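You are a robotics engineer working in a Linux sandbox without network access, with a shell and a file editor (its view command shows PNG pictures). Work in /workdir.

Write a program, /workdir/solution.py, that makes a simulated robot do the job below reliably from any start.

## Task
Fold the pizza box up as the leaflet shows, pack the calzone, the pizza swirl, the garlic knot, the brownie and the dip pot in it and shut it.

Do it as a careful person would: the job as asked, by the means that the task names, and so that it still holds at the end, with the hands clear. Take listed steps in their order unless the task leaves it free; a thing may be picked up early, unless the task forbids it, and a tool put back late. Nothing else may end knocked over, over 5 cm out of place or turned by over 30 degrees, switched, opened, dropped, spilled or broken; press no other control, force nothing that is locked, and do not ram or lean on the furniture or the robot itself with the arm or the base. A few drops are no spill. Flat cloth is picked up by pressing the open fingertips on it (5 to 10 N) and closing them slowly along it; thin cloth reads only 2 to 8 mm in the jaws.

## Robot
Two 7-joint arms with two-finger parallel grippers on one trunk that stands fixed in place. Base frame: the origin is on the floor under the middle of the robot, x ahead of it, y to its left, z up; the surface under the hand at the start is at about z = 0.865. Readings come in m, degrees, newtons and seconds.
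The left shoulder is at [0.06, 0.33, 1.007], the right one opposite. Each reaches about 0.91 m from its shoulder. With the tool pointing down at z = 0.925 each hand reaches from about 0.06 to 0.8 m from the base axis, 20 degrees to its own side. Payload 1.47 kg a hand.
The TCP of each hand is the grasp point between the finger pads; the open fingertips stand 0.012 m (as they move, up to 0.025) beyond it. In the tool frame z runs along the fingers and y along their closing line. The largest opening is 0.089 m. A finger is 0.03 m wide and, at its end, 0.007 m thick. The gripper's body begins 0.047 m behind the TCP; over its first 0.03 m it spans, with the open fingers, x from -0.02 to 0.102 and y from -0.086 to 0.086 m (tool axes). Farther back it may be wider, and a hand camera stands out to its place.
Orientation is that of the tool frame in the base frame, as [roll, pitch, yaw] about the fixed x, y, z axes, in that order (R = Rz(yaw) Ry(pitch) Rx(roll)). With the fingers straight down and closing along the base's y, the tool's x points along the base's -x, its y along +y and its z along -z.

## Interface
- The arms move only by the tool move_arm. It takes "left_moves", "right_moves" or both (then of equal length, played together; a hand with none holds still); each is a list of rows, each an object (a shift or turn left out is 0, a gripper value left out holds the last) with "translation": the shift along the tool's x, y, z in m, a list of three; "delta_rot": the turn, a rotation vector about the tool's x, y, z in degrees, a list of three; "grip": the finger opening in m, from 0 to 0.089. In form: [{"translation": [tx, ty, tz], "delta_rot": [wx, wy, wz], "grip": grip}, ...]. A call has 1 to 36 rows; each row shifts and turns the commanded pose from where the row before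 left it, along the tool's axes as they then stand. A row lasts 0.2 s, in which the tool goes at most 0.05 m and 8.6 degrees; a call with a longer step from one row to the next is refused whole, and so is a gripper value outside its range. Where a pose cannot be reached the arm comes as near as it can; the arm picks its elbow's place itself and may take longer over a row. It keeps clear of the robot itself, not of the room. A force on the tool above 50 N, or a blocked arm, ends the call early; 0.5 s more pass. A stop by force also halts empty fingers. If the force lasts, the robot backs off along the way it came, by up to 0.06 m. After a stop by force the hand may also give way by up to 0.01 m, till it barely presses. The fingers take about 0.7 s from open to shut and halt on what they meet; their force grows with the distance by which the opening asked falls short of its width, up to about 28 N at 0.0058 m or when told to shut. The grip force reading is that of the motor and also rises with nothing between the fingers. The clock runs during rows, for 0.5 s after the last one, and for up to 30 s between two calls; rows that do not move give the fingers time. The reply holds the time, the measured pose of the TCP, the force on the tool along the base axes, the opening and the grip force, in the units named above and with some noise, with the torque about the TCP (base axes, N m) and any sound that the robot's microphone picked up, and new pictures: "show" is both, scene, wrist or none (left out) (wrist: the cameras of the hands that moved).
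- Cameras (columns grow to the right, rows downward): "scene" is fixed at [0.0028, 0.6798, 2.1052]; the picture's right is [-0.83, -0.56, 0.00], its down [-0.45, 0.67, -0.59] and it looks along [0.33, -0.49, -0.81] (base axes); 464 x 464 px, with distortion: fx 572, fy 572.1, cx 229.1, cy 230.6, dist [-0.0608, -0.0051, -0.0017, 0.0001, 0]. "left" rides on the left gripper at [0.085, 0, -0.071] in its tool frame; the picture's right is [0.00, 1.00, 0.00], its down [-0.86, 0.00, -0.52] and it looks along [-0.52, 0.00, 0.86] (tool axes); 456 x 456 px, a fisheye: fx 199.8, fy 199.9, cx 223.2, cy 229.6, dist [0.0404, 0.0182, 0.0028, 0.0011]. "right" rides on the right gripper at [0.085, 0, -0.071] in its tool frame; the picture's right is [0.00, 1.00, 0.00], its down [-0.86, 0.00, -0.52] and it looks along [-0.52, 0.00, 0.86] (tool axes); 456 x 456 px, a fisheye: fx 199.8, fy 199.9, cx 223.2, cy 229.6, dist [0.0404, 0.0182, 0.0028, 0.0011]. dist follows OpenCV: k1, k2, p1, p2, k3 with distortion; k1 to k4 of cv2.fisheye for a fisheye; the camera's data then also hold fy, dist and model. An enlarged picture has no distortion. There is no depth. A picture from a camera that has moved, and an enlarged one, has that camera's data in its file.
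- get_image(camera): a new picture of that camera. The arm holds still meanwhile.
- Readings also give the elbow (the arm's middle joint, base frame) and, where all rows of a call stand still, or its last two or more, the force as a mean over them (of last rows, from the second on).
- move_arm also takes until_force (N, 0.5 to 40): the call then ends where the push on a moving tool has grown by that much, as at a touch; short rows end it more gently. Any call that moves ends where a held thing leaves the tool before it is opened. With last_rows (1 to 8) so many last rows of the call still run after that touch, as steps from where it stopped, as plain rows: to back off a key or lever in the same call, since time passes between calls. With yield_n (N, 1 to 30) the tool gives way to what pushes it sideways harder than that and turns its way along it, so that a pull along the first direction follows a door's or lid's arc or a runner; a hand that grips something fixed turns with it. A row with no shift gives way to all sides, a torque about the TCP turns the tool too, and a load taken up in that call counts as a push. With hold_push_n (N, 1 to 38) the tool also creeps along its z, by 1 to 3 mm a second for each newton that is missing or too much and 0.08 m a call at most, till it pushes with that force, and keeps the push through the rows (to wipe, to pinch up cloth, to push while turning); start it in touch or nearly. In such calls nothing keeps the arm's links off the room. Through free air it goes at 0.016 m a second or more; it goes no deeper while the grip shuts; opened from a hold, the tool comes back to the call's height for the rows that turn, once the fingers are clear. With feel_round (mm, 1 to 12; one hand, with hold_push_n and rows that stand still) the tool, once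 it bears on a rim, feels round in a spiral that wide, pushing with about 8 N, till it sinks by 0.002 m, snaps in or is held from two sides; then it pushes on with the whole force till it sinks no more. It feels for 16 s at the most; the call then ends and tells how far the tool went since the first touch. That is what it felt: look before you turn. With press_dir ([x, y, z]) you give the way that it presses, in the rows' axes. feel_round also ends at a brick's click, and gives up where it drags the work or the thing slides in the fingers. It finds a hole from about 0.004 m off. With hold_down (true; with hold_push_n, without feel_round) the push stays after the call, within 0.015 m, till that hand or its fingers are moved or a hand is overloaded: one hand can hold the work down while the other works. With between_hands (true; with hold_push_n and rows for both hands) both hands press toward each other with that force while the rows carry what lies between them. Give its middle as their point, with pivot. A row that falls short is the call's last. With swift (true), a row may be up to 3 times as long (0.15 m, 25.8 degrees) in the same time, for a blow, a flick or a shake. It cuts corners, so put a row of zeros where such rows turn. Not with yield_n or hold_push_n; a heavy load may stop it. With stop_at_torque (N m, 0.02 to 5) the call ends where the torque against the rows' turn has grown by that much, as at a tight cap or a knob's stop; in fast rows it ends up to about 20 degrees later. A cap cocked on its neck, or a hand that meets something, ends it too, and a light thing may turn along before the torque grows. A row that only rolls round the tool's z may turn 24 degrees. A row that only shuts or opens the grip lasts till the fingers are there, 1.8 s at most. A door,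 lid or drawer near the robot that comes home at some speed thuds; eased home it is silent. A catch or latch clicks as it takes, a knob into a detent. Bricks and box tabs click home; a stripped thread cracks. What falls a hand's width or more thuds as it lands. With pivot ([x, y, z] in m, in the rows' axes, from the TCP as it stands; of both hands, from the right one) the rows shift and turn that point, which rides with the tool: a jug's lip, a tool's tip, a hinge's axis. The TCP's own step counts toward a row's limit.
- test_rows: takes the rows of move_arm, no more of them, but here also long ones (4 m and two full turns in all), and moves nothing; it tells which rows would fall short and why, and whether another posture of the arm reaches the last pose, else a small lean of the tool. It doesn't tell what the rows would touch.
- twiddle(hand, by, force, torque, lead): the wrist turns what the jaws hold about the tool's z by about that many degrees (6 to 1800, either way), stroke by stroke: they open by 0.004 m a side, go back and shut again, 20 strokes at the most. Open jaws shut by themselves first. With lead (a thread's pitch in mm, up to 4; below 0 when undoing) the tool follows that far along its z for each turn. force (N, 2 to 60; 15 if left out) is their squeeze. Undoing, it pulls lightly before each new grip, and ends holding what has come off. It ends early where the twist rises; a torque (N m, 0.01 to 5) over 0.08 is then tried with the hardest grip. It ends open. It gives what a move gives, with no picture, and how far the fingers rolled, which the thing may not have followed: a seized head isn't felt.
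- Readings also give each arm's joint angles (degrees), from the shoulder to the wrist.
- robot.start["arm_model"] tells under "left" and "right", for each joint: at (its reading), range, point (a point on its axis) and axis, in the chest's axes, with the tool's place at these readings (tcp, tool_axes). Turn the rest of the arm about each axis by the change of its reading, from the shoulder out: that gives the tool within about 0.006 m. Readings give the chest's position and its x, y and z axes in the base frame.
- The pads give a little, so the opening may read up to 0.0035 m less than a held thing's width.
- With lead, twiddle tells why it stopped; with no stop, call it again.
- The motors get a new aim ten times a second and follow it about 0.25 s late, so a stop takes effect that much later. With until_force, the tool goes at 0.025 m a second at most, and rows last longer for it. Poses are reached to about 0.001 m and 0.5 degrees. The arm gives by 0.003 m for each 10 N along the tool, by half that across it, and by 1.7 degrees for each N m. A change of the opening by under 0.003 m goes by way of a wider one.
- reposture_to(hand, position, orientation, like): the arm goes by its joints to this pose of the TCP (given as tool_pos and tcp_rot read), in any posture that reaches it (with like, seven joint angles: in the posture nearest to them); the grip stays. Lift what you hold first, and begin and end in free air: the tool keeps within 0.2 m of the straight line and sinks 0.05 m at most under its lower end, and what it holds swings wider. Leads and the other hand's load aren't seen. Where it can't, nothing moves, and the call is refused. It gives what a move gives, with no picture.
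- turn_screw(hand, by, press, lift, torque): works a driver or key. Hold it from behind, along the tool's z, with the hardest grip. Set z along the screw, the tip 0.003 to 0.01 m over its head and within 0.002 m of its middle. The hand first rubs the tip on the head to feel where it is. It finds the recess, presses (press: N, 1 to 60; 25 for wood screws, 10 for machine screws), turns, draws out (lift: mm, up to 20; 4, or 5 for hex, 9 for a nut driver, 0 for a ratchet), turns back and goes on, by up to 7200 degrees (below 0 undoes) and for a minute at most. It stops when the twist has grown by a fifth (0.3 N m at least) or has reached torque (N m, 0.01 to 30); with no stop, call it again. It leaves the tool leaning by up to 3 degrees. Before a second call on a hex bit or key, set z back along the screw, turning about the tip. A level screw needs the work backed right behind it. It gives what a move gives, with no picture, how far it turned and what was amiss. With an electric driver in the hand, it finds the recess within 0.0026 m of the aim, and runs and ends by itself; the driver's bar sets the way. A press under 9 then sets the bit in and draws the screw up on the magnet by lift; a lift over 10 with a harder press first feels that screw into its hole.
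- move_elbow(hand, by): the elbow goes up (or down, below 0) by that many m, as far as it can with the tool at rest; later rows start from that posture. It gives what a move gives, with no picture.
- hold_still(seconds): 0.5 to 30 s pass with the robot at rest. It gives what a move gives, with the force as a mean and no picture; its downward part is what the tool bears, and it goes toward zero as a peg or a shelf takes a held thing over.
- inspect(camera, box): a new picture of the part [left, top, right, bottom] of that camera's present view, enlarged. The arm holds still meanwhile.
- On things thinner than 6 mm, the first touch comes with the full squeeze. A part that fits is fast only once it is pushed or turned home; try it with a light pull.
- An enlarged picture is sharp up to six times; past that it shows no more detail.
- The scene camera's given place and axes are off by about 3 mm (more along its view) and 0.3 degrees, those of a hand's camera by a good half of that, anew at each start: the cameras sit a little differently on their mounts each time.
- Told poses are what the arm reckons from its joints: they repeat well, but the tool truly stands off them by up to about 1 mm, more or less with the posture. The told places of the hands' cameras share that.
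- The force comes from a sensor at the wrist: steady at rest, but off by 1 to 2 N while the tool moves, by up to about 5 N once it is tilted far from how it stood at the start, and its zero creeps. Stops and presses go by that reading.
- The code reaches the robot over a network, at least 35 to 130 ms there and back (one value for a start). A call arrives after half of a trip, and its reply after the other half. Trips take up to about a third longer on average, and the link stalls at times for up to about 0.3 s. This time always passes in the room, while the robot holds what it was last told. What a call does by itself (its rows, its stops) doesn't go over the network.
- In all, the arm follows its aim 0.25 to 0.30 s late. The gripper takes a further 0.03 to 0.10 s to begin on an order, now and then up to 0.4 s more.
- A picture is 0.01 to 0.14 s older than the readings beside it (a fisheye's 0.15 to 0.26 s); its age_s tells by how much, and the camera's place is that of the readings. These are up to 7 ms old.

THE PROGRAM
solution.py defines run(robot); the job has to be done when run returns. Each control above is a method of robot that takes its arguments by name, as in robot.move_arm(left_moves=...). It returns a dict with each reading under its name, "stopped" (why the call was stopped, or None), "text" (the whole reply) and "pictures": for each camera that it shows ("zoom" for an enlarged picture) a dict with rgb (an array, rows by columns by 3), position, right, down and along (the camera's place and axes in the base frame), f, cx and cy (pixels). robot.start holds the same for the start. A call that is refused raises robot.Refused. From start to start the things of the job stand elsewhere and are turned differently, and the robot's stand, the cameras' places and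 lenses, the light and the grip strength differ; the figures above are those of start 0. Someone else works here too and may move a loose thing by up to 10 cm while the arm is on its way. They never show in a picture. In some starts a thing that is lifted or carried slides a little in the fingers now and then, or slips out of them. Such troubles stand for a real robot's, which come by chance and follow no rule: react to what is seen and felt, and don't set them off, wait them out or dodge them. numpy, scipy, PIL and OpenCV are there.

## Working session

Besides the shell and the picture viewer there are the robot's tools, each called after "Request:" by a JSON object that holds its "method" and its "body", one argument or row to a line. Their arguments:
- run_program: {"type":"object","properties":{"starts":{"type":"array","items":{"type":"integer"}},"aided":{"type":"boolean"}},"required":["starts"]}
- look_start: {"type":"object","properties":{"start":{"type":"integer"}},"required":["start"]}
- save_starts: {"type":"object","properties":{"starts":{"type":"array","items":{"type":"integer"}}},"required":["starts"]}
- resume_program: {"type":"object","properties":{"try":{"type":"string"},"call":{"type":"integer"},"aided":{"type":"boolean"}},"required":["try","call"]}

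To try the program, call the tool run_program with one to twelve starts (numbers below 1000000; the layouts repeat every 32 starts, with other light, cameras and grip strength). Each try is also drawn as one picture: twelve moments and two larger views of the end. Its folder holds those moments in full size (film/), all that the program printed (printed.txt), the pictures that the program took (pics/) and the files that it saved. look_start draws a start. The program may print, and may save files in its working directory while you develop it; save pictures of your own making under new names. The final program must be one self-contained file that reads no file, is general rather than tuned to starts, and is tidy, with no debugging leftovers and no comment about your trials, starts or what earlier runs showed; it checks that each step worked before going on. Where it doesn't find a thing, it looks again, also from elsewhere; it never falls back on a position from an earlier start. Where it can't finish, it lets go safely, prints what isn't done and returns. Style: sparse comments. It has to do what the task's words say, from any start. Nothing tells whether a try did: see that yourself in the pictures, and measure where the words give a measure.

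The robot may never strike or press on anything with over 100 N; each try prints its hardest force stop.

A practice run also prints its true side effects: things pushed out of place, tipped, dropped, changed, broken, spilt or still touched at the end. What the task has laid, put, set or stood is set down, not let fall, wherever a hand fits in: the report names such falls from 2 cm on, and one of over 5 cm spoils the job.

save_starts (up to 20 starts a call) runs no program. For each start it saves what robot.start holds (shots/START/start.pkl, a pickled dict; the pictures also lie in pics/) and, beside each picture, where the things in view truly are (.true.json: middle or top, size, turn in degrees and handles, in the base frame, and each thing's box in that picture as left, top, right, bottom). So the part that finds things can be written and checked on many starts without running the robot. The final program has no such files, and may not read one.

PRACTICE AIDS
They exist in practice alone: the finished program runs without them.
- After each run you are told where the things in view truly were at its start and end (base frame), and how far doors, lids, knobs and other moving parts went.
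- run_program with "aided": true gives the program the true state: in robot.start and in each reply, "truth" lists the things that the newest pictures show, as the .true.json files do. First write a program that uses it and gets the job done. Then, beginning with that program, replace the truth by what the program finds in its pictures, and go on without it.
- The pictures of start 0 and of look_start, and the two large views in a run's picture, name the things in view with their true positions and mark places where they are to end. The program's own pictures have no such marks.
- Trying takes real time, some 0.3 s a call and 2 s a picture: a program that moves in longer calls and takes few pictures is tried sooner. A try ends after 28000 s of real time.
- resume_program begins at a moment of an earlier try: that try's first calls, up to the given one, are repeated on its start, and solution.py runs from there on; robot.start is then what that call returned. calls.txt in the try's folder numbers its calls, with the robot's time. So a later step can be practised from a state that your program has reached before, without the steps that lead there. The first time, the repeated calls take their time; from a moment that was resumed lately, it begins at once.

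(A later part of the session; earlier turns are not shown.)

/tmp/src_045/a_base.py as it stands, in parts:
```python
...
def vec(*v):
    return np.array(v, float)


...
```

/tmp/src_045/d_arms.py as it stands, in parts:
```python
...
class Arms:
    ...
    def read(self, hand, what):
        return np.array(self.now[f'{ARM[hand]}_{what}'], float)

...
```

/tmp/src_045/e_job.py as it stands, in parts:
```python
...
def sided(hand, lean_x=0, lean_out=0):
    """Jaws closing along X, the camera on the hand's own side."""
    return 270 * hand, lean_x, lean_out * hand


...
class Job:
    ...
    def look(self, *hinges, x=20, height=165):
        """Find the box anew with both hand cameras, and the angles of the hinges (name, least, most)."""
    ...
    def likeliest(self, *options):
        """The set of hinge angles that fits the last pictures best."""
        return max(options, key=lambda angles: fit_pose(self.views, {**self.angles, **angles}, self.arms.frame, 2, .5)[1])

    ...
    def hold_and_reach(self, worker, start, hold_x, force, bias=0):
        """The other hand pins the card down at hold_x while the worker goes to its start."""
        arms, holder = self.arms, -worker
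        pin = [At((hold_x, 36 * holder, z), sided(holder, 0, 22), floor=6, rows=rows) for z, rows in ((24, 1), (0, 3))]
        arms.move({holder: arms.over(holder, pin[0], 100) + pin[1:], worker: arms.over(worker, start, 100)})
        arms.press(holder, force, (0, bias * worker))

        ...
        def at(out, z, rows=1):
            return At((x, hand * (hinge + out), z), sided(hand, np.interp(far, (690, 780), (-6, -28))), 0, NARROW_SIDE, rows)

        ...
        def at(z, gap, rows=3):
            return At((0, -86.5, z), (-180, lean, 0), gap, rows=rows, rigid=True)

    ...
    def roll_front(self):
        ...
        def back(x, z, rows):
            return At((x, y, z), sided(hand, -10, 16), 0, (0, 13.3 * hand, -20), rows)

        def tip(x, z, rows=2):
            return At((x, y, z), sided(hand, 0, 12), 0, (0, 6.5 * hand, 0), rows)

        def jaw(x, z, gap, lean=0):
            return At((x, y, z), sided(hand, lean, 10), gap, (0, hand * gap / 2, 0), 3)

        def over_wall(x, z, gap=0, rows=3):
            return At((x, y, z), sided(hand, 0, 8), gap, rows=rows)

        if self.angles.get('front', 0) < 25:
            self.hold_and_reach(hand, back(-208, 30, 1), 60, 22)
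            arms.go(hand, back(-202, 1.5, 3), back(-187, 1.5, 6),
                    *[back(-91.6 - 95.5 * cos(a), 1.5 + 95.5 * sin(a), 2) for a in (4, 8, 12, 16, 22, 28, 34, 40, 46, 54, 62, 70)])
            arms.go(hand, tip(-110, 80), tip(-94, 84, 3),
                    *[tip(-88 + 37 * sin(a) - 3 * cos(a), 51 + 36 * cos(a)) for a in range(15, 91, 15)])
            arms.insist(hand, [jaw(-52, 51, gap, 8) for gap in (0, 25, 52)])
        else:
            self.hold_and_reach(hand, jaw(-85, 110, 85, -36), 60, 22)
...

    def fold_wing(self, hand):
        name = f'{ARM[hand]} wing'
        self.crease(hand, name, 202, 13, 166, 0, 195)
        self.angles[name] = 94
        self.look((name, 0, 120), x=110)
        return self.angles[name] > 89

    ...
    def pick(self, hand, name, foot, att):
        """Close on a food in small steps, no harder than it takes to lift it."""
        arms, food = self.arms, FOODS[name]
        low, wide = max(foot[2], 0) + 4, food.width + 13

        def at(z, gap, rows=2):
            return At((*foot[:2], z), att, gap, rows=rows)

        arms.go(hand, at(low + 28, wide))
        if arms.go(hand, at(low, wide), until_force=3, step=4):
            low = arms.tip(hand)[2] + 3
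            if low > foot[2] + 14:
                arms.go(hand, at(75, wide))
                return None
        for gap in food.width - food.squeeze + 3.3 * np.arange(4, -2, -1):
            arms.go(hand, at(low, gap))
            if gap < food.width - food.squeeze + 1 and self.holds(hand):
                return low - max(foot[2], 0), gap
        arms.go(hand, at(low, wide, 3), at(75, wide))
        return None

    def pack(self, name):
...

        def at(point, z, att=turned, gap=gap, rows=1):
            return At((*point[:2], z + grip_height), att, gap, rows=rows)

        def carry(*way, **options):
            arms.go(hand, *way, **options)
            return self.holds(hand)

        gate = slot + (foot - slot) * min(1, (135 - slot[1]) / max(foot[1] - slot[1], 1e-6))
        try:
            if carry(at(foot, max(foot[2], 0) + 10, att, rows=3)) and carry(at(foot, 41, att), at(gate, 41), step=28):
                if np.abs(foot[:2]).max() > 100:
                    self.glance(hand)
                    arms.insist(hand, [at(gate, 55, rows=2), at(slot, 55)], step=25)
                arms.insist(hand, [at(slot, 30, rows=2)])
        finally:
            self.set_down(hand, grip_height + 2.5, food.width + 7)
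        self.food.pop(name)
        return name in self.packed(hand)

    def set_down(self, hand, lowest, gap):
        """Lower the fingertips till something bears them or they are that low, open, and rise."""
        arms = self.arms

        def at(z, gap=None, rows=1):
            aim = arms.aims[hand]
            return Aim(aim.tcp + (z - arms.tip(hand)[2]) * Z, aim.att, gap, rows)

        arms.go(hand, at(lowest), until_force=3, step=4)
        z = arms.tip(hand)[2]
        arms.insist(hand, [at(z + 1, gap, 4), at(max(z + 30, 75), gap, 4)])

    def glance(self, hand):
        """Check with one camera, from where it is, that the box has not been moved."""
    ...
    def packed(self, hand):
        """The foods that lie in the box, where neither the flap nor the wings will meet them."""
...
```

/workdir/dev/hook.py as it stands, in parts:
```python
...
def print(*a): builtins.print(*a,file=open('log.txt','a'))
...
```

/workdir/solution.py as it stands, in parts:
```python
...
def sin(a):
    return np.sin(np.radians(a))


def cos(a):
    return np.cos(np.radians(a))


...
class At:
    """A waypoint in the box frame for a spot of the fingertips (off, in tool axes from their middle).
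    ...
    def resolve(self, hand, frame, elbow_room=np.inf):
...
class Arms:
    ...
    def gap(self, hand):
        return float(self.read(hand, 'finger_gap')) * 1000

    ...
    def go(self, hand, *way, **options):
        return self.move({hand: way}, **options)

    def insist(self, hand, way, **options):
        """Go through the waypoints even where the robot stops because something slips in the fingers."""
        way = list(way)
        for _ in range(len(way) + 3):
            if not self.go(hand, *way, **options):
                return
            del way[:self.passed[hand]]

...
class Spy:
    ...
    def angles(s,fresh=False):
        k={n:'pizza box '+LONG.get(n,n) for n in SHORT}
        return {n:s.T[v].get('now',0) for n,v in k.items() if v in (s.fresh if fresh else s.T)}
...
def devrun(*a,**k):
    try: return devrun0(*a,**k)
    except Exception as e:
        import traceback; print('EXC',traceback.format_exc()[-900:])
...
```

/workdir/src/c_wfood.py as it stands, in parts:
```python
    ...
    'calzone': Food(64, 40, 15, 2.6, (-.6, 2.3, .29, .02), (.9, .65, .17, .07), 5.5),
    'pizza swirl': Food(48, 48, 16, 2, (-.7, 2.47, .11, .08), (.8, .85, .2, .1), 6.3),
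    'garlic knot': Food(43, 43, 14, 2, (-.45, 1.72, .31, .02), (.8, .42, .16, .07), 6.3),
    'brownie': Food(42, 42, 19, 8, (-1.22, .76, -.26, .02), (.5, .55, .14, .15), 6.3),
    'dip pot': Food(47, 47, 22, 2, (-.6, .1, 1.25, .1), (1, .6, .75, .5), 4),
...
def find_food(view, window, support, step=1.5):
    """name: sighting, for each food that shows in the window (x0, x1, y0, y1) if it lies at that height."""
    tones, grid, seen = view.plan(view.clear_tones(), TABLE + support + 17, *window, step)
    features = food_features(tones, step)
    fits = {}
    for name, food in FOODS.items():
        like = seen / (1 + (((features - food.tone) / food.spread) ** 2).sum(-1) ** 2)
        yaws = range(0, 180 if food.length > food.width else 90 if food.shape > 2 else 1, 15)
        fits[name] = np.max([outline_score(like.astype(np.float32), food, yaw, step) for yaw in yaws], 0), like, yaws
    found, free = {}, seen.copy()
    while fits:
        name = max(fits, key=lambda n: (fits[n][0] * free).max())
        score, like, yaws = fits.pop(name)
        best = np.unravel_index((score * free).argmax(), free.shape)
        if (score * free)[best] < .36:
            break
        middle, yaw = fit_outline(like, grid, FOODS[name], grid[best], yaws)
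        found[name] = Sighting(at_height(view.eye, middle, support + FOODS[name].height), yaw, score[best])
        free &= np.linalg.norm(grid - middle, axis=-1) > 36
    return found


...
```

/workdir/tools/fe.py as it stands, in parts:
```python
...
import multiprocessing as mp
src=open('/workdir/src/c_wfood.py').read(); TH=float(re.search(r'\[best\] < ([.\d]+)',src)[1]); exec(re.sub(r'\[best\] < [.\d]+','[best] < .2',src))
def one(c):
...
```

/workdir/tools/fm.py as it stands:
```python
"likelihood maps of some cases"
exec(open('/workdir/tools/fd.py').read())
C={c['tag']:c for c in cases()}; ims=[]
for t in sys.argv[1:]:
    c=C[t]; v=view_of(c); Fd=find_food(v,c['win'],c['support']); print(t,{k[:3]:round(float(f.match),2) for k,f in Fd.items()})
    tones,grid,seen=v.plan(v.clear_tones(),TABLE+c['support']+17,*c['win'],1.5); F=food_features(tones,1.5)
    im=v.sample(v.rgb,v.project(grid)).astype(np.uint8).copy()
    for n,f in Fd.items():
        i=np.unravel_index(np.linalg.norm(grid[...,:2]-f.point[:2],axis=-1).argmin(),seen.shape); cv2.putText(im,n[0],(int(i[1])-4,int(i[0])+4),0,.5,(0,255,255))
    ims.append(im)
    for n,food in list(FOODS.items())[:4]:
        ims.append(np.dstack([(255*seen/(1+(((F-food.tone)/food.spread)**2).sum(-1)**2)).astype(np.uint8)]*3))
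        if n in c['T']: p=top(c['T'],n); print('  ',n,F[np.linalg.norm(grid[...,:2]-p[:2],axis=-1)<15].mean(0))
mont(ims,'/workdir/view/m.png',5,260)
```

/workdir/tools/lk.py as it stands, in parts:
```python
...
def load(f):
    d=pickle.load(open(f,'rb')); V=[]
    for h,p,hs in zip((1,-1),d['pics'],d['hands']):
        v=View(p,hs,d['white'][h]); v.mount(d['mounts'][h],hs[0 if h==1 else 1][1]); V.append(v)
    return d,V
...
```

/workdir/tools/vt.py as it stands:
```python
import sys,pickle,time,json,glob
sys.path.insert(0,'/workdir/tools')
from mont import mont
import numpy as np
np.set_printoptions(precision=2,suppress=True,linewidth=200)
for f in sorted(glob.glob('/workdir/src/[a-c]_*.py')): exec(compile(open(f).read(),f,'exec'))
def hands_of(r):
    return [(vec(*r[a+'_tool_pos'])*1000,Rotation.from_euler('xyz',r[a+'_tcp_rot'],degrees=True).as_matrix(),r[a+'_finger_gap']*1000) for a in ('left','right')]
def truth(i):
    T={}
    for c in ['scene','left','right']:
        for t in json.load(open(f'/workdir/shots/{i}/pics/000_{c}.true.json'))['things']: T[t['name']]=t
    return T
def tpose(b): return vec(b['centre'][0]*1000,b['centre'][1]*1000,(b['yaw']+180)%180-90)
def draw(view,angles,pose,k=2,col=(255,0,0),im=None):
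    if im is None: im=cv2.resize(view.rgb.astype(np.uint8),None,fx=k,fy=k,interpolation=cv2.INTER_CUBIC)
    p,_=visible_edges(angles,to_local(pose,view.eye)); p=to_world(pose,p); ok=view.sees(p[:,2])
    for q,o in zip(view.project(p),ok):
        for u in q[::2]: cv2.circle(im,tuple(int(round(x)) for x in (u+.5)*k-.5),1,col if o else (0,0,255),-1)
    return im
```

```bash
cd /workdir && python3 - <<'E'
s=open('src/c_wfood.py').read()
s=s.replace("(-.7, 2.47, .11, .08), (.8, .85, .2, .1)","(-.6, 2.6, .13, .06), (.7, .85, .2, .15)").replace("(-1.22, .76, -.26, .02), (.5, .55, .14, .15)","(-1.1, .76, -.27, .02), (.75, .8, .14, .15)").replace("[best] < .36","[best] < .42")
open('src/c_wfood.py','w').write(s)
E
python3 tools/fe.py; ./st 045_start20 14 200 150 | grep -v GLANCE | sed 's/ box([^)]*)//; s/stopped in row . (.* hand): the held thing left the tool/LEFT/' | grep -B7 'CHECK FAILED' | cut -c1-120
```

```text
calzone 120 score [0.5  0.55 0.72] err [3.21 6.41 8.23] near [2.13 4.41 5.15] yaw [1.  3.5]
   low: 045/0.300:0.50
   false: 3 S29:0.77/10V S10:0.64/13V S30:0.58/160 045/12.163:0.37/11
pizza swirl 112 score [0.4  0.51 0.66] err [1.96 6.   8.18] near [1.43 2.75 2.98] yaw [0. 0.]
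   low: S16:0.40 S21:0.47 S4:0.47 S15:0.50 S31:0.50
   false: 3 S25:0.59/11V S26:0.59/12V S23:0.49/9 S2:0.41/9V 045/20.139:0.40/9 S30:0.36/153 045/20.236:0.29/181
garlic knot 114 score [0.57 0.62 0.72] err [1.43 4.44 7.21] near [0.97 2.18 2.78] yaw [0. 0.]
   low:
   false: 0
brownie 131 score [0.57 0.64 0.73] err [2.47 5.62 7.23] near [1.71 3.08 3.71] yaw [1.  5.5]
   low:
   false: 6 045/30.162:0.60/9V 045/0.205:0.59/11 045/20.162:0.56/15 045/20.164:0.47/12 045/28.209:0.45/17 045/12.187:0.43/19 045/12.165:0.40/30
dip pot 110 score [0.61 0.76 0.81] err [1.94 4.35 5.84] near [1.71 2.14 2.26] yaw [0. 0.]
   low:
   false: 0 045/0.183:0.27/9
#222 t509 L(-27,135,45)a(180,0,0)F(0,0,0)g36f2.2 gar(-25,137,53)
#224 t512 L(-44,-35,59)a(180,0,0)F(0,-1,0)g36f0.0 gar(-1,141,23)
#225 t513 L(-45,-36,34)a(180,0,0)F(0,0,0)g36f0.1 gar(-1,141,23)
#226 t515 L(-45,-36,6)a(180,0,0)F(0,-1,0)g36f0.1 gar(-1,141,23)
#227 t517 L(-45,-35,76)a(180,0,0)F(0,0,0)g50f0.1 gar(-1,141,23)
#228 t518 L(-70,1,124)a(180,0,0)F(0,0,0)g80f0.0 gar(-1,141,23)
SPY 230 gar0.57(-2,6) cal0.56(1,0) piz0.55(-2,0)
   CHECK FAILED
--
#268 t568 L(-10,251,38)a(180,0,0)F(-1,-1,0)g37f0.1 bro(-10,253,22) !! LEFT
#269 t568 L(-10,252,36)a(180,0,0)F(0,-1,0)g35f0.0 R(-11,-232,201)a(-180,0,0)F(0,0,0)g60f0.1 bro(-10,253,22)
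#270 t570 L(-10,252,36)a(180,0,0)F(0,-1,0)g35f0.0 R(-11,-232,201)a(-180,0,0)F(0,0,0)g60f0.0 bro(-10,253,22)
#271 t571 L(-10,252,33)a(180,0,0)F(0,0,0)g35f0.0 bro(-10,254,22) !! touch 
#272 t573 L(-10,252,77)a(180,0,0)F(0,-1,0)g49f0.0 bro(-9,253,22)
#273 t575 L(-69,0,124)a(181,0,0)F(0,-1,0)g80f0.0 bro(-9,253,22)
SPY 275 gar0.61(-1,-1) piz0.59(-3,-1) cal0.58(0,-1)
   CHECK FAILED
```

```bash
cd /workdir && python3 - <<'E'
s=open('src/e_job.py').read()
def rep(a,b,n=1):
    global s
    assert s.count(a)==n,(a,s.count(a))
    s=s.replace(a,b)
rep("3.3 * np.arange(4, -2, -1)","4.3 * np.arange(3, -2, -1)")
rep('''        def at(point, z, att=turned, gap=gap, rows=1):
            return At((*point[:2], z + grip_height), att, gap, rows=rows)
''','''        def at(point, z, att=turned, rows=1):
            aim = At((*point[:2], z + grip_height), att, gap, rows=rows).resolve(hand, arms.frame, arms.elbow_room)
            return aim._replace(gap=None)
''')
a=s.index("        try:\n            if carry("); b=s.index("    def set_down")
s=s[:a]+'''        try:
            kept = carry(at(foot, max(foot[2], 0) + 10, att, rows=3)) and carry(at(foot, 41, att), at(gate, 41), step=28)
            if kept and np.abs(foot[:2]).max() > 100:
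                self.glance(hand)
                arms.insist(hand, [at(gate, 55, rows=2), at(slot, 55)], step=25)
            kept = kept and carry(at(slot, 30, rows=2))
        finally:
            self.set_down(hand, grip_height + 2.5, food.width + 7)
        self.food.pop(name)
        return name in self.packed(hand) and kept

'''+s[b:]

a=s.index("        if self.angles.get('front', 0) < 25:"); b=s.index("    def fold_wing")
s=s[:a]+'''        standing = self.angles.get('front', 0)
        if standing < 25:
            self.hold_and_reach(hand, back(-208, 30, 1), 60, 22)
            arms.go(hand, back(-202, 1.5, 3), back(-187, 1.5, 6),
                    *[back(-91.6 - 95.5 * cos(a), 1.5 + 95.5 * sin(a), 2) for a in (4, 8, 12, 16, 22, 28, 34, 40, 46, 54, 62, 70)])
            arms.go(hand, tip(-110, 80), tip(-94, 84, 3),
                    *[tip(-88 + 37 * sin(a) - 3 * cos(a), 51 + 36 * cos(a)) for a in range(15, 91, 15)])
            arms.insist(hand, [jaw(-52, 51, gap, 8) for gap in (0, 25, 52)])
        elif standing < 80:
            self.hold_and_reach(hand, jaw(-85, 110, 85, -36), 60, 22)
            arms.insist(hand, [jaw(x, z, 85, -36) for x, z in ((-85, 72), (-55, 74), (-30, 76))] + [jaw(-48, 60, 60, -30)])
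        else:
            self.hold_and_reach(hand, over_wall(-86, 70, 36), 60, 22)
            arms.insist(hand, [over_wall(-86, 13, 36, 6)])
        if standing < 80:
            arms.insist(hand, [jaw(*pose) for pose in (
                (-52, 50, 52, -22), (-52, 42, 50, -22), (-53, 32, 48, -22), (-57, 23, 42, -16), (-63, 16, 33, -7),
                (-66, 12, 29), (-70, 12, 24), (-74, 13, 20), (-79, 14, 15), (-84, 15, 10), (-88, 15, 0))])
        if arms.gap(hand) > 10.5 or standing > 80:
            arms.insist(hand, [over_wall(-87, 13, max(22, arms.gap(hand)), 4), over_wall(-88, 15, 0, 5)])
        jammed, wide = arms.gap(hand) > 18, arms.gap(hand) + 21
        arms.insist(hand, [over_wall(-88, 15, wide, 6), over_wall(-88, 70, wide)])
        if not jammed:
            arms.insist(hand, [over_wall(-86, 70, 0, 4), over_wall(-86, 60)])
            arms.go(hand, over_wall(-86, 40, rows=1), until_force=15)
        self.angles.update(front=89, rim=84, inner=95)
        self.look()
        self.angles.update(self.likeliest(dict(front=89), *[dict(front=a, rim=a, inner=a) for a in range(0, 51, 10)]))
        return self.angles['front'] == 89 and arms.clicks > clicks

'''+s[b:]
open('src/e_job.py','w').write(s)
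E
grep -n STATE runs/043_start12/log.txt | cut -c1-20 | tail -2; grep -n STATE runs/045_start0/log.txt | cut -c1-14 | tr '\n' ' '; grep -n STATE runs/045_start23/log.txt | cut -c1-14 | tr '\n' ' '; python3 tools/dry.py '[0]' '[7,12]'
cat > dev/t1.py <<'E'
def run(robot):
    import ast
    S=STATE0
    S['angles'].update(EXTRA)
    devrun(robot,FIRST,LAST,S)
E
cat > rs <<'E'
#!/bin/bash
# ./rs run_start call first last [tries] [extra angles dict]: build a dev solution that goes on from that STATE line
S=$(grep "^STATE $2 " /workdir/runs/$1/log.txt | tail -1 | cut -d' ' -f3-)
/workdir/mk "S=$S; S['angles'].update(${6:-dict()}); devrun(robot,$3,$4,S,${5:-3})"
E
./rs 043_start12 73 7 7 2 'dict(front=50,rim=50,inner=50)'; tail -2 solution.py | cut -c1-200
```

```text
75:STATE 68 {'frame'
81:STATE 73 {'frame'
5:STATE 4 {'fr 18:STATE 16 {' 26:STATE 23 {' 39:STATE 35 {' 53:STATE 48 {' 67:STATE 61 {' 75:STATE 68 {' 81:STATE 73 {' 95:STATE 86 {' 108:STATE 98 { 121:STATE 110  123:STATE 110  139:STATE 125  199:STATE 178  224:STATE 200  279:STATE 248  305:STATE 271  330:STATE 293  7:STATE 6 {'fr 20:STATE 18 {' 28:STATE 25 {' 41:STATE 37 {' 55:STATE 50 {' 69:STATE 63 {' 77:STATE 70 {' 83:STATE 75 {' 0 7 roll the front wall over t34 arm151 hand12 handarm66 near342 far-532 j621 lean-24 leaflet351 low29 yaw50 wall71
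0 12 pack the calzone t33 arm235 hand99 handarm125 near292 far-583 j652 lean-4 leaflet406 low78 yaw50 wall70
0 [ 435. -145.    0.] t643 n269 L4
def run(robot):
    S={'frame': [435.0, -250.21, 0.71], 'angles': {'right side': 94.0, 'right front ear': 85.5, 'right back ear': 88.0, 'left side': 89.5, 'left front ear': 88.0, 'left back ear': 86.5}, 'white': {1: 
```

Request:
{"method": "resume_program", "body": {
  "try": "043_start12",
  "call": 86,
  "aided": true
}}

```text
start 12: the program ran to its end; ended at 294 s after 23 calls; force stops 0; side effects: none; picture: runs/046_start12/film.png
truly, at the start (base frame, m): pizza box middle [0.551, -0.32, 0.866], turned -75.0 degrees; calzone middle [0.5, 0.07, 0.888], turned 19.0 degrees; pizza box inside top [0.552, -0.32, 0.868], turned -75.0 degrees; pizza swirl middle [0.58, -0.068, 0.886], turned -71.0 degrees; garlic knot middle [0.501, -0.088, 0.888], turned -71.0 degrees; brownie middle [0.48, -0.012, 0.887], turned -71.0 degrees; dip pot middle [0.56, 0.009, 0.888], turned -71.0 degrees; serving board middle [0.519, -0.002, 0.871], turned -75.0 degrees; pizza box left front ear middle [0.409, -0.243, 0.866], turned to -0.0 degrees (shut 90.0, open 0.0); pizza box inner wall middle [0.386, -0.363, 0.866], turned to -0.0 degrees (shut 90.0, open 0.0); pizza box wall top middle [0.412, -0.356, 0.866], turned to -0.0 degrees (shut 90.0, open 0.0); pizza box front wall middle [0.439, -0.349, 0.866], turned to -0.0 degrees (shut 90.0, open 0.0); pizza box left side middle [0.523, -0.213, 0.866], turned to 0.0 degrees (shut 90.0, open 0.0); pizza box right front ear middle [0.465, -0.457, 0.866], turned to -0.0 degrees (shut 90.0, open 0.0); slice of bread middle [0.745, 0.09, 0.893], turned -80.0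 degrees
truly, at the end (base frame, m): pizza box middle [0.433, -0.249, 0.866], turned -90.0 degrees; calzone middle [0.5, 0.07, 0.888], turned 19.0 degrees; pizza box inside top [0.435, -0.249, 0.868], turned -90.0 degrees; pizza swirl middle [0.58, -0.068, 0.886], turned -71.0 degrees; garlic knot middle [0.501, -0.088, 0.888], turned -71.0 degrees; brownie middle [0.48, -0.012, 0.887], turned -71.0 degrees; dip pot middle [0.56, 0.009, 0.888], turned -71.0 degrees; pizza box left side middle [0.433, -0.162, 0.891], turned to 89.4 degrees (shut 90.0, open 0.0); pizza box right side middle [0.433, -0.334, 0.891], turned to 91.4 degrees (shut 90.0, open 0.0); pizza box left back ear middle [0.523, -0.189, 0.891], turned to 86.6 degrees (shut 90.0, open 0.0); pizza box right back ear middle [0.522, -0.308, 0.89], turned to 88.9 degrees (shut 90.0, open 0.0); pizza box left front ear middle [0.344, -0.191, 0.891], turned to 88.4 degrees (shut 90.0, open 0.0); pizza box right front ear middle [0.344, -0.305, 0.89], turned to 88.4 degrees (shut 90.0, open 0.0); pizza box inner wall middle [0.335, -0.248, 0.918], turned to 70.4 degrees (shut 90.0, open 0.0); pizza box wall top middle [0.312, -0.248, 0.908], turned to 41.9 degrees (shut 90.0, open 0.0); serving board middle [0.519, -0.002, 0.871], turned -75.0 degrees
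truly, parts that move: pizza box left front ear turns from 90 (shut) to 0 (open) degrees: -0 at the start, -0 to 92.1 on the way, 88.4 at the end; pizza box inner wall turns from 90 (shut) to 0 (open) degrees: -0 at the start, -0 to 121.7 on the way, 70.4 at the end; pizza box wall top turns from 90 (shut) to 0 (open) degrees: -0 at the start, -0 to 97.2 on the way, 41.9 at the end; pizza box front wall turns from 90 (shut) to 0 (open) degrees: -0 at the start, -0.1 to 90.6 on the way, 52 at the end; pizza box left side turns from 90 (shut) to 0 (open) degrees: 0 at the start, 0 to 91.8 on the way, 89.4 at the end; pizza box right front ear turns from 90 (shut) to 0 (open) degrees: -0 at the start, -0 to 92.2 on the way, 88.4 at the end; pizza box right side turns from 90 (shut) to 0 (open) degrees: 91.9 at the start, 90.9 to 91.9 on the way, 91.4 at the end; pizza box left back ear turns from 90 (shut) to 0 (open) degrees: 86.6 at the start, 86.6 to 86.6 on the way, 86.6 at the end
```

```bash
cd /workdir && ./st 046_start12 7 30 170
```

```text
== 7 roll the front wall over
#1 t239 L(-119,17,87)a(271,-36,9)F(0,0,0)g85 R(60,-37,11)a(-269,0,-22)F(-2,0,0)g0 fw52 wt56 iw33 box(1,-1,-1)
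#2 t240 R(59,-37,8)a(-269,-1,-22)F(-1,2,22)g0 fw52 wt56 iw33 box(1,-1,-1)
#3 t243 L(-75,16,45)a(271,-30,10)F(-1,-1,-1)g60 fw70 wt57 iw33 box(1,-1,-1)
#4 t250 L(-80,17,21)a(270,-1,10)F(9,-7,1)g48 fw75 wt21 iw103 box(0,0,-1)
#5 t254 L(-88,18,16)a(270,0,8)F(-2,1,1)g46 fw70 wt23 iw67 box(0,0,-1)
#6 t257 L(-88,17,70)a(271,0,8)F(0,0,0)g66 fw52 wt38 iw58 box(0,0,-1) d147(52)
#7 t258 R(66,-36,23)a(-269,0,-22)F(-2,1,0)g0 fw52 wt38 iw58 box(0,0,-1)
#8 t260 L(20,114,165)a(271,0,4)F(0,0,0)g0 R(21,-115,165)a(-270,0,-4)F(0,0,0)g0 wt38 iw58 box(0,0,-1)
#9 t262 L(21,114,165)a(270,0,4)F(0,0,0)g0 R(20,-115,165)a(-269,0,-4)F(0,0,0)g0 wt38 iw58 box(0,0,-1) REPOSTURE (49,25,0,70,0,84,129)(52,25,-4,70,4,81,138)
#10 t263 L(21,114,165)a(270,0,4)F(0,0,0)g0 R(20,-115,166)a(-269,0,-4)F(-1,0,0)g0 wt38 iw58 box(0,0,-1) REPOSTURE (-8,-15,0,118,0,78,85)(-3,-15,-4,118,3,78,82)
LOOK 12 [ 434.6 -250.2    0.4] m0.61 err [-0.4 -0.2  0.4] 
   CHECK FAILED
== 7 roll the front wall over
#13 t269 L(-119,16,87)a(271,-36,10)F(0,0,0)g85 R(61,-36,12)a(-270,0,-22)F(-2,1,0)g0 fw52 wt38 iw58 box(0,0,0)
#14 t271 R(59,-37,8)a(-269,-1,-22)F(-1,3,21)g0 fw52 wt38 iw58 box(0,0,0)
#15 t274 L(-75,17,46)a(271,-30,10)F(-1,1,-1)g60 fw72 wt40 iw58 box(0,0,0)
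#16 t281 L(-78,17,22)a(270,-1,11)F(14,-10,1)g41 fw82 wt15 iw116 box(-2,2,0)
#17 t285 L(-79,18,16)a(270,-1,9)F(15,-11,-2)g38 wt15 iw122 box(-3,2,0)
#18 t289 L(-88,18,71)a(271,0,8)F(0,0,0)g58 fw52 wt42 iw70 box(-2,2,0) d148(52)
#19 t290 R(65,-36,23)a(-269,0,-22)F(-1,1,0)g0 fw52 wt42 iw70 box(-2,1,0)
#20 t292 L(20,115,166)a(271,0,4)F(0,0,0)g0 R(20,-116,165)a(-270,0,-4)F(-1,0,0)g0 wt42 iw70 box(-2,1,0)
#21 t294 L(20,115,165)a(270,0,4)F(0,0,0)g0 R(20,-116,165)a(-270,0,-4)F(0,1,0)g0 wt42 iw70 box(-2,1,0) REPOSTURE (48,25,0,70,0,84,128)(51,25,-3,71,4,81,138)
LOOK 23 [ 433.7 -247.6   -0. ] m0.54 err [ 0.7  1.4 -0. ] 
   CHECK FAILED
```

```bash
cd /workdir && python3 - <<'E'
s=open('src/e_job.py').read()
def rep(a,b,n=1):
    global s
    assert s.count(a)==n,(a,s.count(a))
    s=s.replace(a,b)
rep('''        def jaw(x, z, gap, lean=0):
            return At((x, y, z), sided(hand, lean, 10), gap, (0, hand * gap / 2, 0), 3)
''','''        def jaw(x, z, gap, lean=0, finger=1):
            return At((x, y, z), sided(hand, lean, 10), gap, (0, finger * hand * gap / 2, 0), 3)
''')
rep('''            self.hold_and_reach(hand, jaw(-85, 110, 85, -36), 60, 22)
            arms.insist(hand, [jaw(x, z, 85, -36) for x, z in ((-85, 72), (-55, 74), (-30, 76))] + [jaw(-48, 60, 60, -30)])
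''','''            self.hold_and_reach(hand, jaw(-145, 70, 85, -30, -1), 60, 22)
            arms.insist(hand, [jaw(*pose, -1) for pose in (
                (-140, 30, 85, -30), (-112, 38, 85, -30), (-92, 42, 85, -30), (-92, 42, 50, -28), (-92, 32, 45, -22))])
            arms.insist(hand, [jaw(-52, 42, 46, -22)])
''')
rep('''                (-52, 50, 52, -22), (-52, 42, 50, -22), (-53, 32, 48, -22),''','''                (-53, 32, 48, -22),''')
rep('''            arms.insist(hand, [jaw(-52, 51, gap, 8) for gap in (0, 25, 52)])
''','''            arms.insist(hand, [jaw(-52, 51, gap, 8) for gap in (0, 25, 52)] + [jaw(-52, 50, 52, -22), jaw(-52, 42, 50, -22)])
''')
rep('''(-92, 32, 45, -22))])
            arms.insist(hand, [jaw(-52, 42, 46, -22)])
''','''(-92, 32, 45, -22), (-93, 22, 45, -22))])
''')
open('src/e_job.py','w').write(s)
E
./rs 043_start12 73 7 7 1 'dict(front=50,rim=50,inner=50)'
```

```text
(no output)
```

Request:
{"method": "resume_program", "body": {
  "try": "043_start12",
  "call": 86,
  "aided": true
}}

```text
start 12: the program ran to its end; ended at 264 s after 13 calls; force stops 0; side effects: none; picture: runs/047_start12/film.png
truly, at the start (base frame, m): pizza box middle [0.551, -0.32, 0.866], turned -75.0 degrees; calzone middle [0.5, 0.07, 0.888], turned 19.0 degrees; pizza box inside top [0.552, -0.32, 0.868], turned -75.0 degrees; pizza swirl middle [0.58, -0.068, 0.886], turned -71.0 degrees; garlic knot middle [0.501, -0.088, 0.888], turned -71.0 degrees; brownie middle [0.48, -0.012, 0.887], turned -71.0 degrees; dip pot middle [0.56, 0.009, 0.888], turned -71.0 degrees; serving board middle [0.519, -0.002, 0.871], turned -75.0 degrees; pizza box left front ear middle [0.409, -0.243, 0.866], turned to -0.0 degrees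 (shut 90.0, open 0.0); pizza box inner wall middle [0.386, -0.363, 0.866], turned to -0.0 degrees (shut 90.0, open 0.0); pizza box wall top middle [0.412, -0.356, 0.866], turned to -0.0 degrees (shut 90.0, open 0.0); pizza box front wall middle [0.439, -0.349, 0.866], turned to -0.0 degrees (shut 90.0, open 0.0); pizza box left side middle [0.523, -0.213, 0.866], turned to 0.0 degrees (shut 90.0, open 0.0); pizza box right front ear middle [0.465, -0.457, 0.866], turned to -0.0 degrees (shut 90.0, open 0.0); slice of bread middle [0.745, 0.09, 0.893], turned -80.0 degrees
truly, at the end (base frame, m): pizza box middle [0.436, -0.253, 0.867], turned -90.0 degrees; calzone middle [0.5, 0.07, 0.888], turned 19.0 degrees; pizza box inside top [0.438, -0.253, 0.868], turned -90.0 degrees; pizza swirl middle [0.58, -0.068, 0.886], turned -71.0 degrees; garlic knot middle [0.501, -0.088, 0.888], turned -71.0 degrees; brownie middle [0.48, -0.012, 0.887], turned -71.0 degrees; dip pot middle [0.56, 0.009, 0.888], turned -71.0 degrees; pizza box right side middle [0.437, -0.339, 0.891], turned to 90.7 degrees (shut 90.0, open 0.0); pizza box left side middle [0.436, -0.166, 0.891], turned to 89.6 degrees (shut 90.0, open 0.0); pizza box right back ear middle [0.525, -0.311, 0.89], turned to 88.9 degrees (shut 90.0, open 0.0); pizza box left back ear middle [0.526, -0.193, 0.891], turned to 86.6 degrees (shut 90.0, open 0.0); pizza box wall top middle [0.348, -0.253, 0.915], turned to 82.4 degrees (shut 90.0, open 0.0); pizza box inner wall middle [0.352, -0.253, 0.892], turned to 96.6 degrees (shut 90.0, open 0.0); pizza box front wall middle [0.344, -0.253, 0.891], turned to 89.5 degrees (shut 90.0, open 0.0); serving board middle [0.519, -0.002, 0.871], turned -75.0 degrees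; pizza box back wall middle [0.552, -0.252, 0.867], turned to -0.1 degrees (shut 90.0, open 0.0)
truly, parts that move: pizza box left front ear turns from 90 (shut) to 0 (open) degrees: -0 at the start, -0 to 89.6 on the way, 89.6 at the end; pizza box inner wall turns from 90 (shut) to 0 (open) degrees: -0 at the start, -0 to 109.4 on the way, 96.6 at the end; pizza box wall top turns from 90 (shut) to 0 (open) degrees: -0 at the start, -0 to 82.4 on the way, 82.4 at the end; pizza box front wall turns from 90 (shut) to 0 (open) degrees: -0 at the start, -0 to 89.9 on the way, 89.5 at the end; pizza box left side turns from 90 (shut) to 0 (open) degrees: 0 at the start, 0 to 89.6 on the way, 89.6 at the end; pizza box right front ear turns from 90 (shut) to 0 (open) degrees: -0 at the start, -0 to 89.6 on the way, 89.6 at the end; pizza box right side turns from 90 (shut) to 0 (open) degrees: 90.9 at the start, 90.7 to 90.9 on the way, 90.7 at the end; pizza box left back ear turns from 90 (shut) to 0 (open) degrees: 86.6 at the start, 86.6 to 86.6 on the way, 86.6 at the end
```

```bash
cd /workdir && ./st 047_start12 7 30 170
```

```text
== 7 roll the front wall over
#1 t238 L(-108,20,92)a(271,-30,9)F(0,0,0)g85 R(60,-36,12)a(-269,0,-22)F(-2,1,0)g0 fw52 wt56 iw33 box(1,-1,-1)
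#2 t239 R(59,-36,8)a(-269,-1,-22)F(-2,4,22)g0 fw52 wt56 iw33 box(1,-1,-1)
#3 t243 L(-73,20,31)a(271,-22,10)F(0,0,2)g46 fw82 wt78 iw41 box(4,-3,-1)
#4 t250 L(-86,18,14)a(270,0,10)F(5,-3,0)g9 wt71 iw109 box(1,-3,-1)
#5 t253 L(-88,19,71)a(270,0,8)F(0,0,0)g30 wt79 iw100 box(1,-3,-1) d150(52)
#6 t256 L(-87,18,61)a(270,0,8)F(0,0,0)g0 wt79 iw100 box(1,-3,-1)
#7 t258 L(-86,18,53)a(271,0,8)F(0,0,1)g0 wt82 box(1,-3,-1) !! touch heard: click, click | 
#8 t259 R(66,-36,23)a(-270,0,-22)F(-2,1,0)g0 wt82 box(1,-3,-1)
#9 t262 L(20,116,165)a(271,0,4)F(0,0,0)g0 R(21,-115,165)a(-269,0,-4)F(-1,0,0)g0 wt82 box(1,-3,-1)
#10 t263 L(20,115,165)a(271,0,4)F(0,0,0)g0 R(20,-115,165)a(-269,0,-4)F(-1,0,0)g0 wt82 box(1,-3,-1) REPOSTURE (48,25,0,70,0,83,134)(51,25,-3,70,4,82,138)
#11 t264 L(20,115,165)a(271,0,4)F(0,0,0)g0 R(20,-115,166)a(-269,0,-4)F(0,0,0)g0 wt82 box(1,-3,-1) REPOSTURE (-9,-15,0,118,0,78,84)(-5,-15,-2,118,4,78,81)
LOOK 13 [ 435.4 -252.4    0.7] m0.63 err [-0.6  0.6  0.7] 
END {'calzone': ('(64,323,23)', 0), 'pizza swirl': ('(144,185,21)', 0), 'garlic knot': ('(65,165,23)', 0), 'brownie': ('(44,241,22)', 0), 'dip pot': ('(124,262,23)', 0)} 
```

```bash
cd /workdir; ./rs 045_start23 75 7 7 2 'dict(front=89,rim=84,inner=95)'
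```

```text
(no output)
```

Request:
{"method": "resume_program", "body": {
  "try": "045_start23",
  "call": 88,
  "aided": true
}}

```text
start 23: the program ran to its end; ended at 262 s after 11 calls; force stops 0; side effects: none; picture: runs/048_start23/film.png
truly, at the start (base frame, m): pizza box middle [0.561, -0.266, 0.866], turned -105.0 degrees; calzone middle [0.495, 0.188, 0.888], turned 22.0 degrees; pizza box inside top [0.562, -0.266, 0.868], turned -105.0 degrees; pizza swirl middle [0.583, 0.055, 0.886], turned -68.0 degrees; garlic knot middle [0.505, 0.031, 0.888], turned -68.0 degrees; brownie middle [0.48, 0.105, 0.887], turned -68.0 degrees; dip pot middle [0.558, 0.131, 0.888], turned -68.0 degrees; pizza box inner wall middle [0.396, -0.222, 0.866], turned to -0.0 degrees (shut 90.0, open 0.0); pizza box wall top middle [0.422, -0.229, 0.866], turned to -0.0 degrees (shut 90.0, open 0.0); pizza box front wall middle [0.449, -0.236, 0.866], turned to -0.0 degrees (shut 90.0, open 0.0); pizza box left front ear middle [0.475, -0.129, 0.866], turned to -0.0 degrees (shut 90.0, open 0.0); pizza box right front ear middle [0.419, -0.342, 0.866], turned to -0.0 degrees (shut 90.0, open 0.0); serving board middle [0.518, 0.118, 0.871], turned -72.0 degrees; pizza box left side middle [0.589, -0.159, 0.866], turned to 0.0 degrees (shut 90.0, open 0.0); pizza box right side middle [0.532, -0.373, 0.866], turned to 0.0 degrees (shut 90.0, open 0.0)
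truly, at the end (base frame, m): pizza box middle [0.436, -0.265, 0.867], turned -90.0 degrees; calzone middle [0.495, 0.188, 0.888], turned 22.0 degrees; pizza box inside top [0.438, -0.265, 0.868], turned -90.0 degrees; pizza swirl middle [0.583, 0.055, 0.886], turned -68.0 degrees; garlic knot middle [0.505, 0.031, 0.888], turned -68.0 degrees; brownie middle [0.48, 0.105, 0.887], turned -68.0 degrees; dip pot middle [0.558, 0.131, 0.888], turned -68.0 degrees; pizza box left side middle [0.436, -0.179, 0.891], turned to 90.6 degrees (shut 90.0, open 0.0); pizza box right side middle [0.437, -0.351, 0.891], turned to 90.5 degrees (shut 90.0, open 0.0); pizza box right back ear middle [0.525, -0.324, 0.89], turned to 89.0 degrees (shut 90.0, open 0.0); pizza box left back ear middle [0.525, -0.205, 0.89], turned to 86.9 degrees (shut 90.0, open 0.0); pizza box wall top middle [0.348, -0.266, 0.915], turned to 81.6 degrees (shut 90.0, open 0.0); pizza box inner wall middle [0.351, -0.266, 0.892], turned to 97.5 degrees (shut 90.0, open 0.0); pizza box front wall middle [0.344, -0.266, 0.891], turned to 89.5 degrees (shut 90.0, open 0.0); pizza box back wall middle [0.552, -0.265, 0.867], turned to -0.1 degrees (shut 90.0, open 0.0); pizza box left lid wing middle [0.665, -0.163, 0.867], turned to 0.1 degrees (shut 90.0, open 0.0)
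truly, parts that move: pizza box inner wall turns from 90 (shut) to 0 (open) degrees: -0 at the start, -0 to 109.5 on the way, 97.5 at the end; pizza box wall top turns from 90 (shut) to 0 (open) degrees: -0 at the start, -0 to 92.6 on the way, 81.6 at the end; pizza box front wall turns from 90 (shut) to 0 (open) degrees: -0 at the start, -0 to 90.5 on the way, 89.5 at the end; pizza box left front ear turns from 90 (shut) to 0 (open) degrees: -0 at the start, -64 to 157.7 on the way, 89.6 at the end; pizza box right front ear turns from 90 (shut) to 0 (open) degrees: -0 at the start, -68.2 to 156.5 on the way, 89.6 at the end; pizza box left side turns from 90 (shut) to 0 (open) degrees: 0 at the start, 0 to 156.5 on the way, 90.6 at the end; pizza box right side turns from 90 (shut) to 0 (open) degrees: 0 at the start, 0 to 157.6 on the way, 90.5 at the end; pizza box left back ear turns from 90 (shut) to 0 (open) degrees: 0 at the start, -64 to 153.1 on the way, 86.9 at the end
```

```bash
cd /workdir && ./st 048_start23 7 30 150; ./st 045_start7 18 30 170
```

```text
== 7 roll the front wall over
#1 t245 L(-86,19,69)a(270,0,8)F(0,0,0)g36 R(60,-36,12)a(-270,0,-22)F(0,0,0)g0 wt70 iw108 box(0,-1,0) d147(52)
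#2 t247 R(59,-37,7)a(-269,-1,-22)F(0,2,21)g0 wt70 iw108 box(0,-1,0) d144(52)
#3 t249 L(-86,19,13)a(270,0,8)F(0,0,0)g36 wt70 iw108 box(0,-1,0)
#4 t251 L(-88,19,12)a(270,0,8)F(-1,1,-3)g9 wt71 iw110 box(0,-1,0)
#5 t254 L(-89,18,70)a(270,0,8)F(0,0,0)g30 wt75 iw104 box(0,-1,0) d145(52)
#6 t257 L(-87,19,61)a(270,0,8)F(0,0,0)g0 wt75 iw104 box(0,-1,0) d146(52)
#7 t258 L(-86,18,54)a(270,0,8)F(-1,0,1)g0 wt82 iw98 box(0,-1,0) d148(52) !! touch heard: click, click | 
#8 t259 R(65,-37,23)a(-270,0,-22)F(0,0,0)g0 wt82 iw98 box(0,-1,0)
#9 t262 L(21,115,164)a(270,0,4)F(0,0,0)g0 R(20,-116,164)a(-270,0,-4)F(0,0,0)g0 wt82 iw98 box(0,-1,0)
LOOK 11 [ 435.9 -264.1    0.2] m0.66 err [-0.1  0.9  0.2] 
END {'calzone': ('(59,453,23)', 0), 'pizza swirl': ('(147,320,21)', 0), 'garlic knot': ('(69,296,23)', 0), 'brownie': ('(44,370,22)', 0), 'dip pot': (
== 18 shut the lid
#255 t566 L(-89,62,81)a(91,0,25)F(0,1,1)g22 R(225,-26,197)a(-179,-2,-10)F(0,0,0)g0 box(-1,0,0)
#256 t569 L(-89,39,33)a(91,0,25)F(0,1,3)g10 box(0,-1,0)
#257 t575 R(103,-29,191)a(-179,0,-12)F(0,0,0)g0 lid8 box(-1,-1,0)
#258 t578 L(-89,39,33)a(91,0,25)F(-1,1,4)g10 R(104,-29,191)a(-179,0,-12)F(0,0,0)g0 lid8 box(-1,-1,0)
#259 t580 R(174,-29,174)a(-179,0,-12)F(0,0,0)g0 lid5 box(-1,-1,0)
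#260 t585 L(-108,-1,29)a(1,-25,0)F(-1,1,0)g70 lid4 box(-1,-1,0)
#261 t588 R(58,-29,138)a(-179,0,-12)F(1,0,1)g0 lid28 box(-1,-1,0)
#262 t590 R(38,-29,92)a(-179,0,-12)F(0,0,1)g0 bw90 lid59 box(-1,-1,0)
#263 t592 R(60,-29,69)a(-179,0,-12)F(0,0,2)g0 bw90 lid69 box(-1,-1,0)
#264 t597 L(-92,19,55)a(1,-11,20)F(-3,0,1)g0 bw90 lid69 box(-1,-1,0)
#265 t601 R(30,-29,62)a(-179,0,-12)F(4,-1,10)g0 bw88 lid84 box(-4,0,-2)
#266 t603 L(-145,19,119)a(1,-11,20)F(0,0,1)g0 bw87 lid91 box(-4,0,-2)
#267 t604 R(27,-29,51)a(-179,0,-12)F(0,0,3)g0 bw88 lid94 box(-4,0,-2)
#268 t611 L(-145,19,118)a(1,-11,20)F(0,0,1)g0 R(27,-29,51)a(-179,0,-12)F(0,0,2)g0 bw88 lid94 box(-4,0,-2)
#269 t613 R(34,-29,113)a(-179,0,-12)F(0,0,0)g0 bw88 lid94 box(-4,0,-2)
#270 t621 L(6,108,200)a(250,-1,5)F(0,0,0)g0 R(20,-114,201)a(-268,0,-4)F(0,0,0)g0 lid94 box(-4,0,-2)
#271 t622 L(20,115,200)a(272,0,4)F(-1,0,0)g0 R(20,-114,201)a(-268,0,-4)F(0,1,0)g0 lid94 box(-4,0,-2)
LOOK 273 [ 428.9 -151.5   -1.4] m0.72 err [ 0.9 -0.5 -0.4] 
END {'calzone': ('(5,-1,14)', 0), 'pizza swirl': ('(56,-36,12)', 0), 'garlic knot': ('(-44,-37,14)', 0), 'brownie': ('(-45,34,13)', 0), 'dip pot': ('(56,34,14)', 0)} {'Ls
```

```bash
cd /workdir; python3 - <<'E'
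exec(open('/workdir/tools/fd.py').read())
for d in sorted(glob.glob('runs/04[2345]_start*')):
    s=int(d.split('start')[1]); T0=truth(s%32); o=[]
    for f in sorted(glob.glob(d+'/look*.pkl')+glob.glob(d+'/spy*.pkl'),key=lambda f:f[-7:]):
        T=pickle.load(open(f,'rb'))['T']
        for n,t in T.items():
            if n in T0 and not n.startswith('pizza box') and t.get('foot_top_z',[1])[0]>.874 or n=='serving board':
                e=np.linalg.norm(vec(*t['centre'])-T0[n]['centre'])*1000
                if e>6: o.append(f'{f[-7:-4]}:{n[:7]}{e:.0f}'); T0[n]=t
    if o: print(d,*o)
E
for s in 5 12 20 28 30; do ./st 045_start$s 18 14 130 | sed -n 11,12p; done; grep -h '^LOOK' runs/045*/log.txt | awk '{for(i=1;i<=NF;i++) if($i ~ /^m0/) print $i}' | sort | uniq -c | head -5; grep -ho 'wall-\?[0-9]*' runs/045*/log.txt | sed 's/wall//' | sort -n | grep . | head -3;  grep -ho ' d[0-9]*(..)' runs/045*/log.txt | sort | head -3
```

```text
runs/043_start5 155:garlic 30
runs/045_start20 180:pizza s31 230:garlic 189
runs/045_start28 209:brownie65
#262 t575 L(-92,20,54)a(0,-10,20)F(-3,0,0)g0 wt82 bw90 lid68 fl99 box(0,-1,-1)
#263 t578 R(32,-30,62)a(-180,-1,-12)F(5,-2,12)g0 wt82 bw88 lid84 fl110 box(-4,-1,-2)
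#267 t592 L(-92,19,54)a(1,-10,20)F(-3,0,0)g0 wt83 bw90 lid67 fl96 box(-2,-2,-1)
#268 t595 R(30,-31,62)a(-179,0,-12)F(3,1,11)g0 wt83 bw88 lid83 fl110 box(-5,-3,-2)
#334 t669 L(-91,20,54)a(0,-10,20)F(-2,1,0)g0 wt84 bw90 lid69 fl99 box(1,-1,0)
#335 t673 R(31,-31,60)a(-180,-1,-12)F(4,0,8)g0 wt84 lid85 fl102 box(0,-2,-1)
#268 t613 L(-91,19,54)a(0,-10,20)F(-3,1,1)g0 wt83 bw89 lid72 fl100 box(1,0,0)
#269 t616 R(30,-30,59)a(-181,-1,-12)F(5,0,8)g0 wt83 lid86 fl102 box(-1,-1,-2)
#263 t582 L(-91,19,56)a(-1,-9,21)F(-3,0,0)g0 bw89 lid73 fl101 box(1,1,-1)
#264 t585 R(28,-30,55)a(-181,0,-12)F(2,0,4)g0 lid90 fl89 box(4,1,-3)
      1 m0.45
      4 m0.59
      5 m0.60
      2 m0.61
      5 m0.62
32
52
52
 d101(53)
 d105(53)
 d106(53)
```

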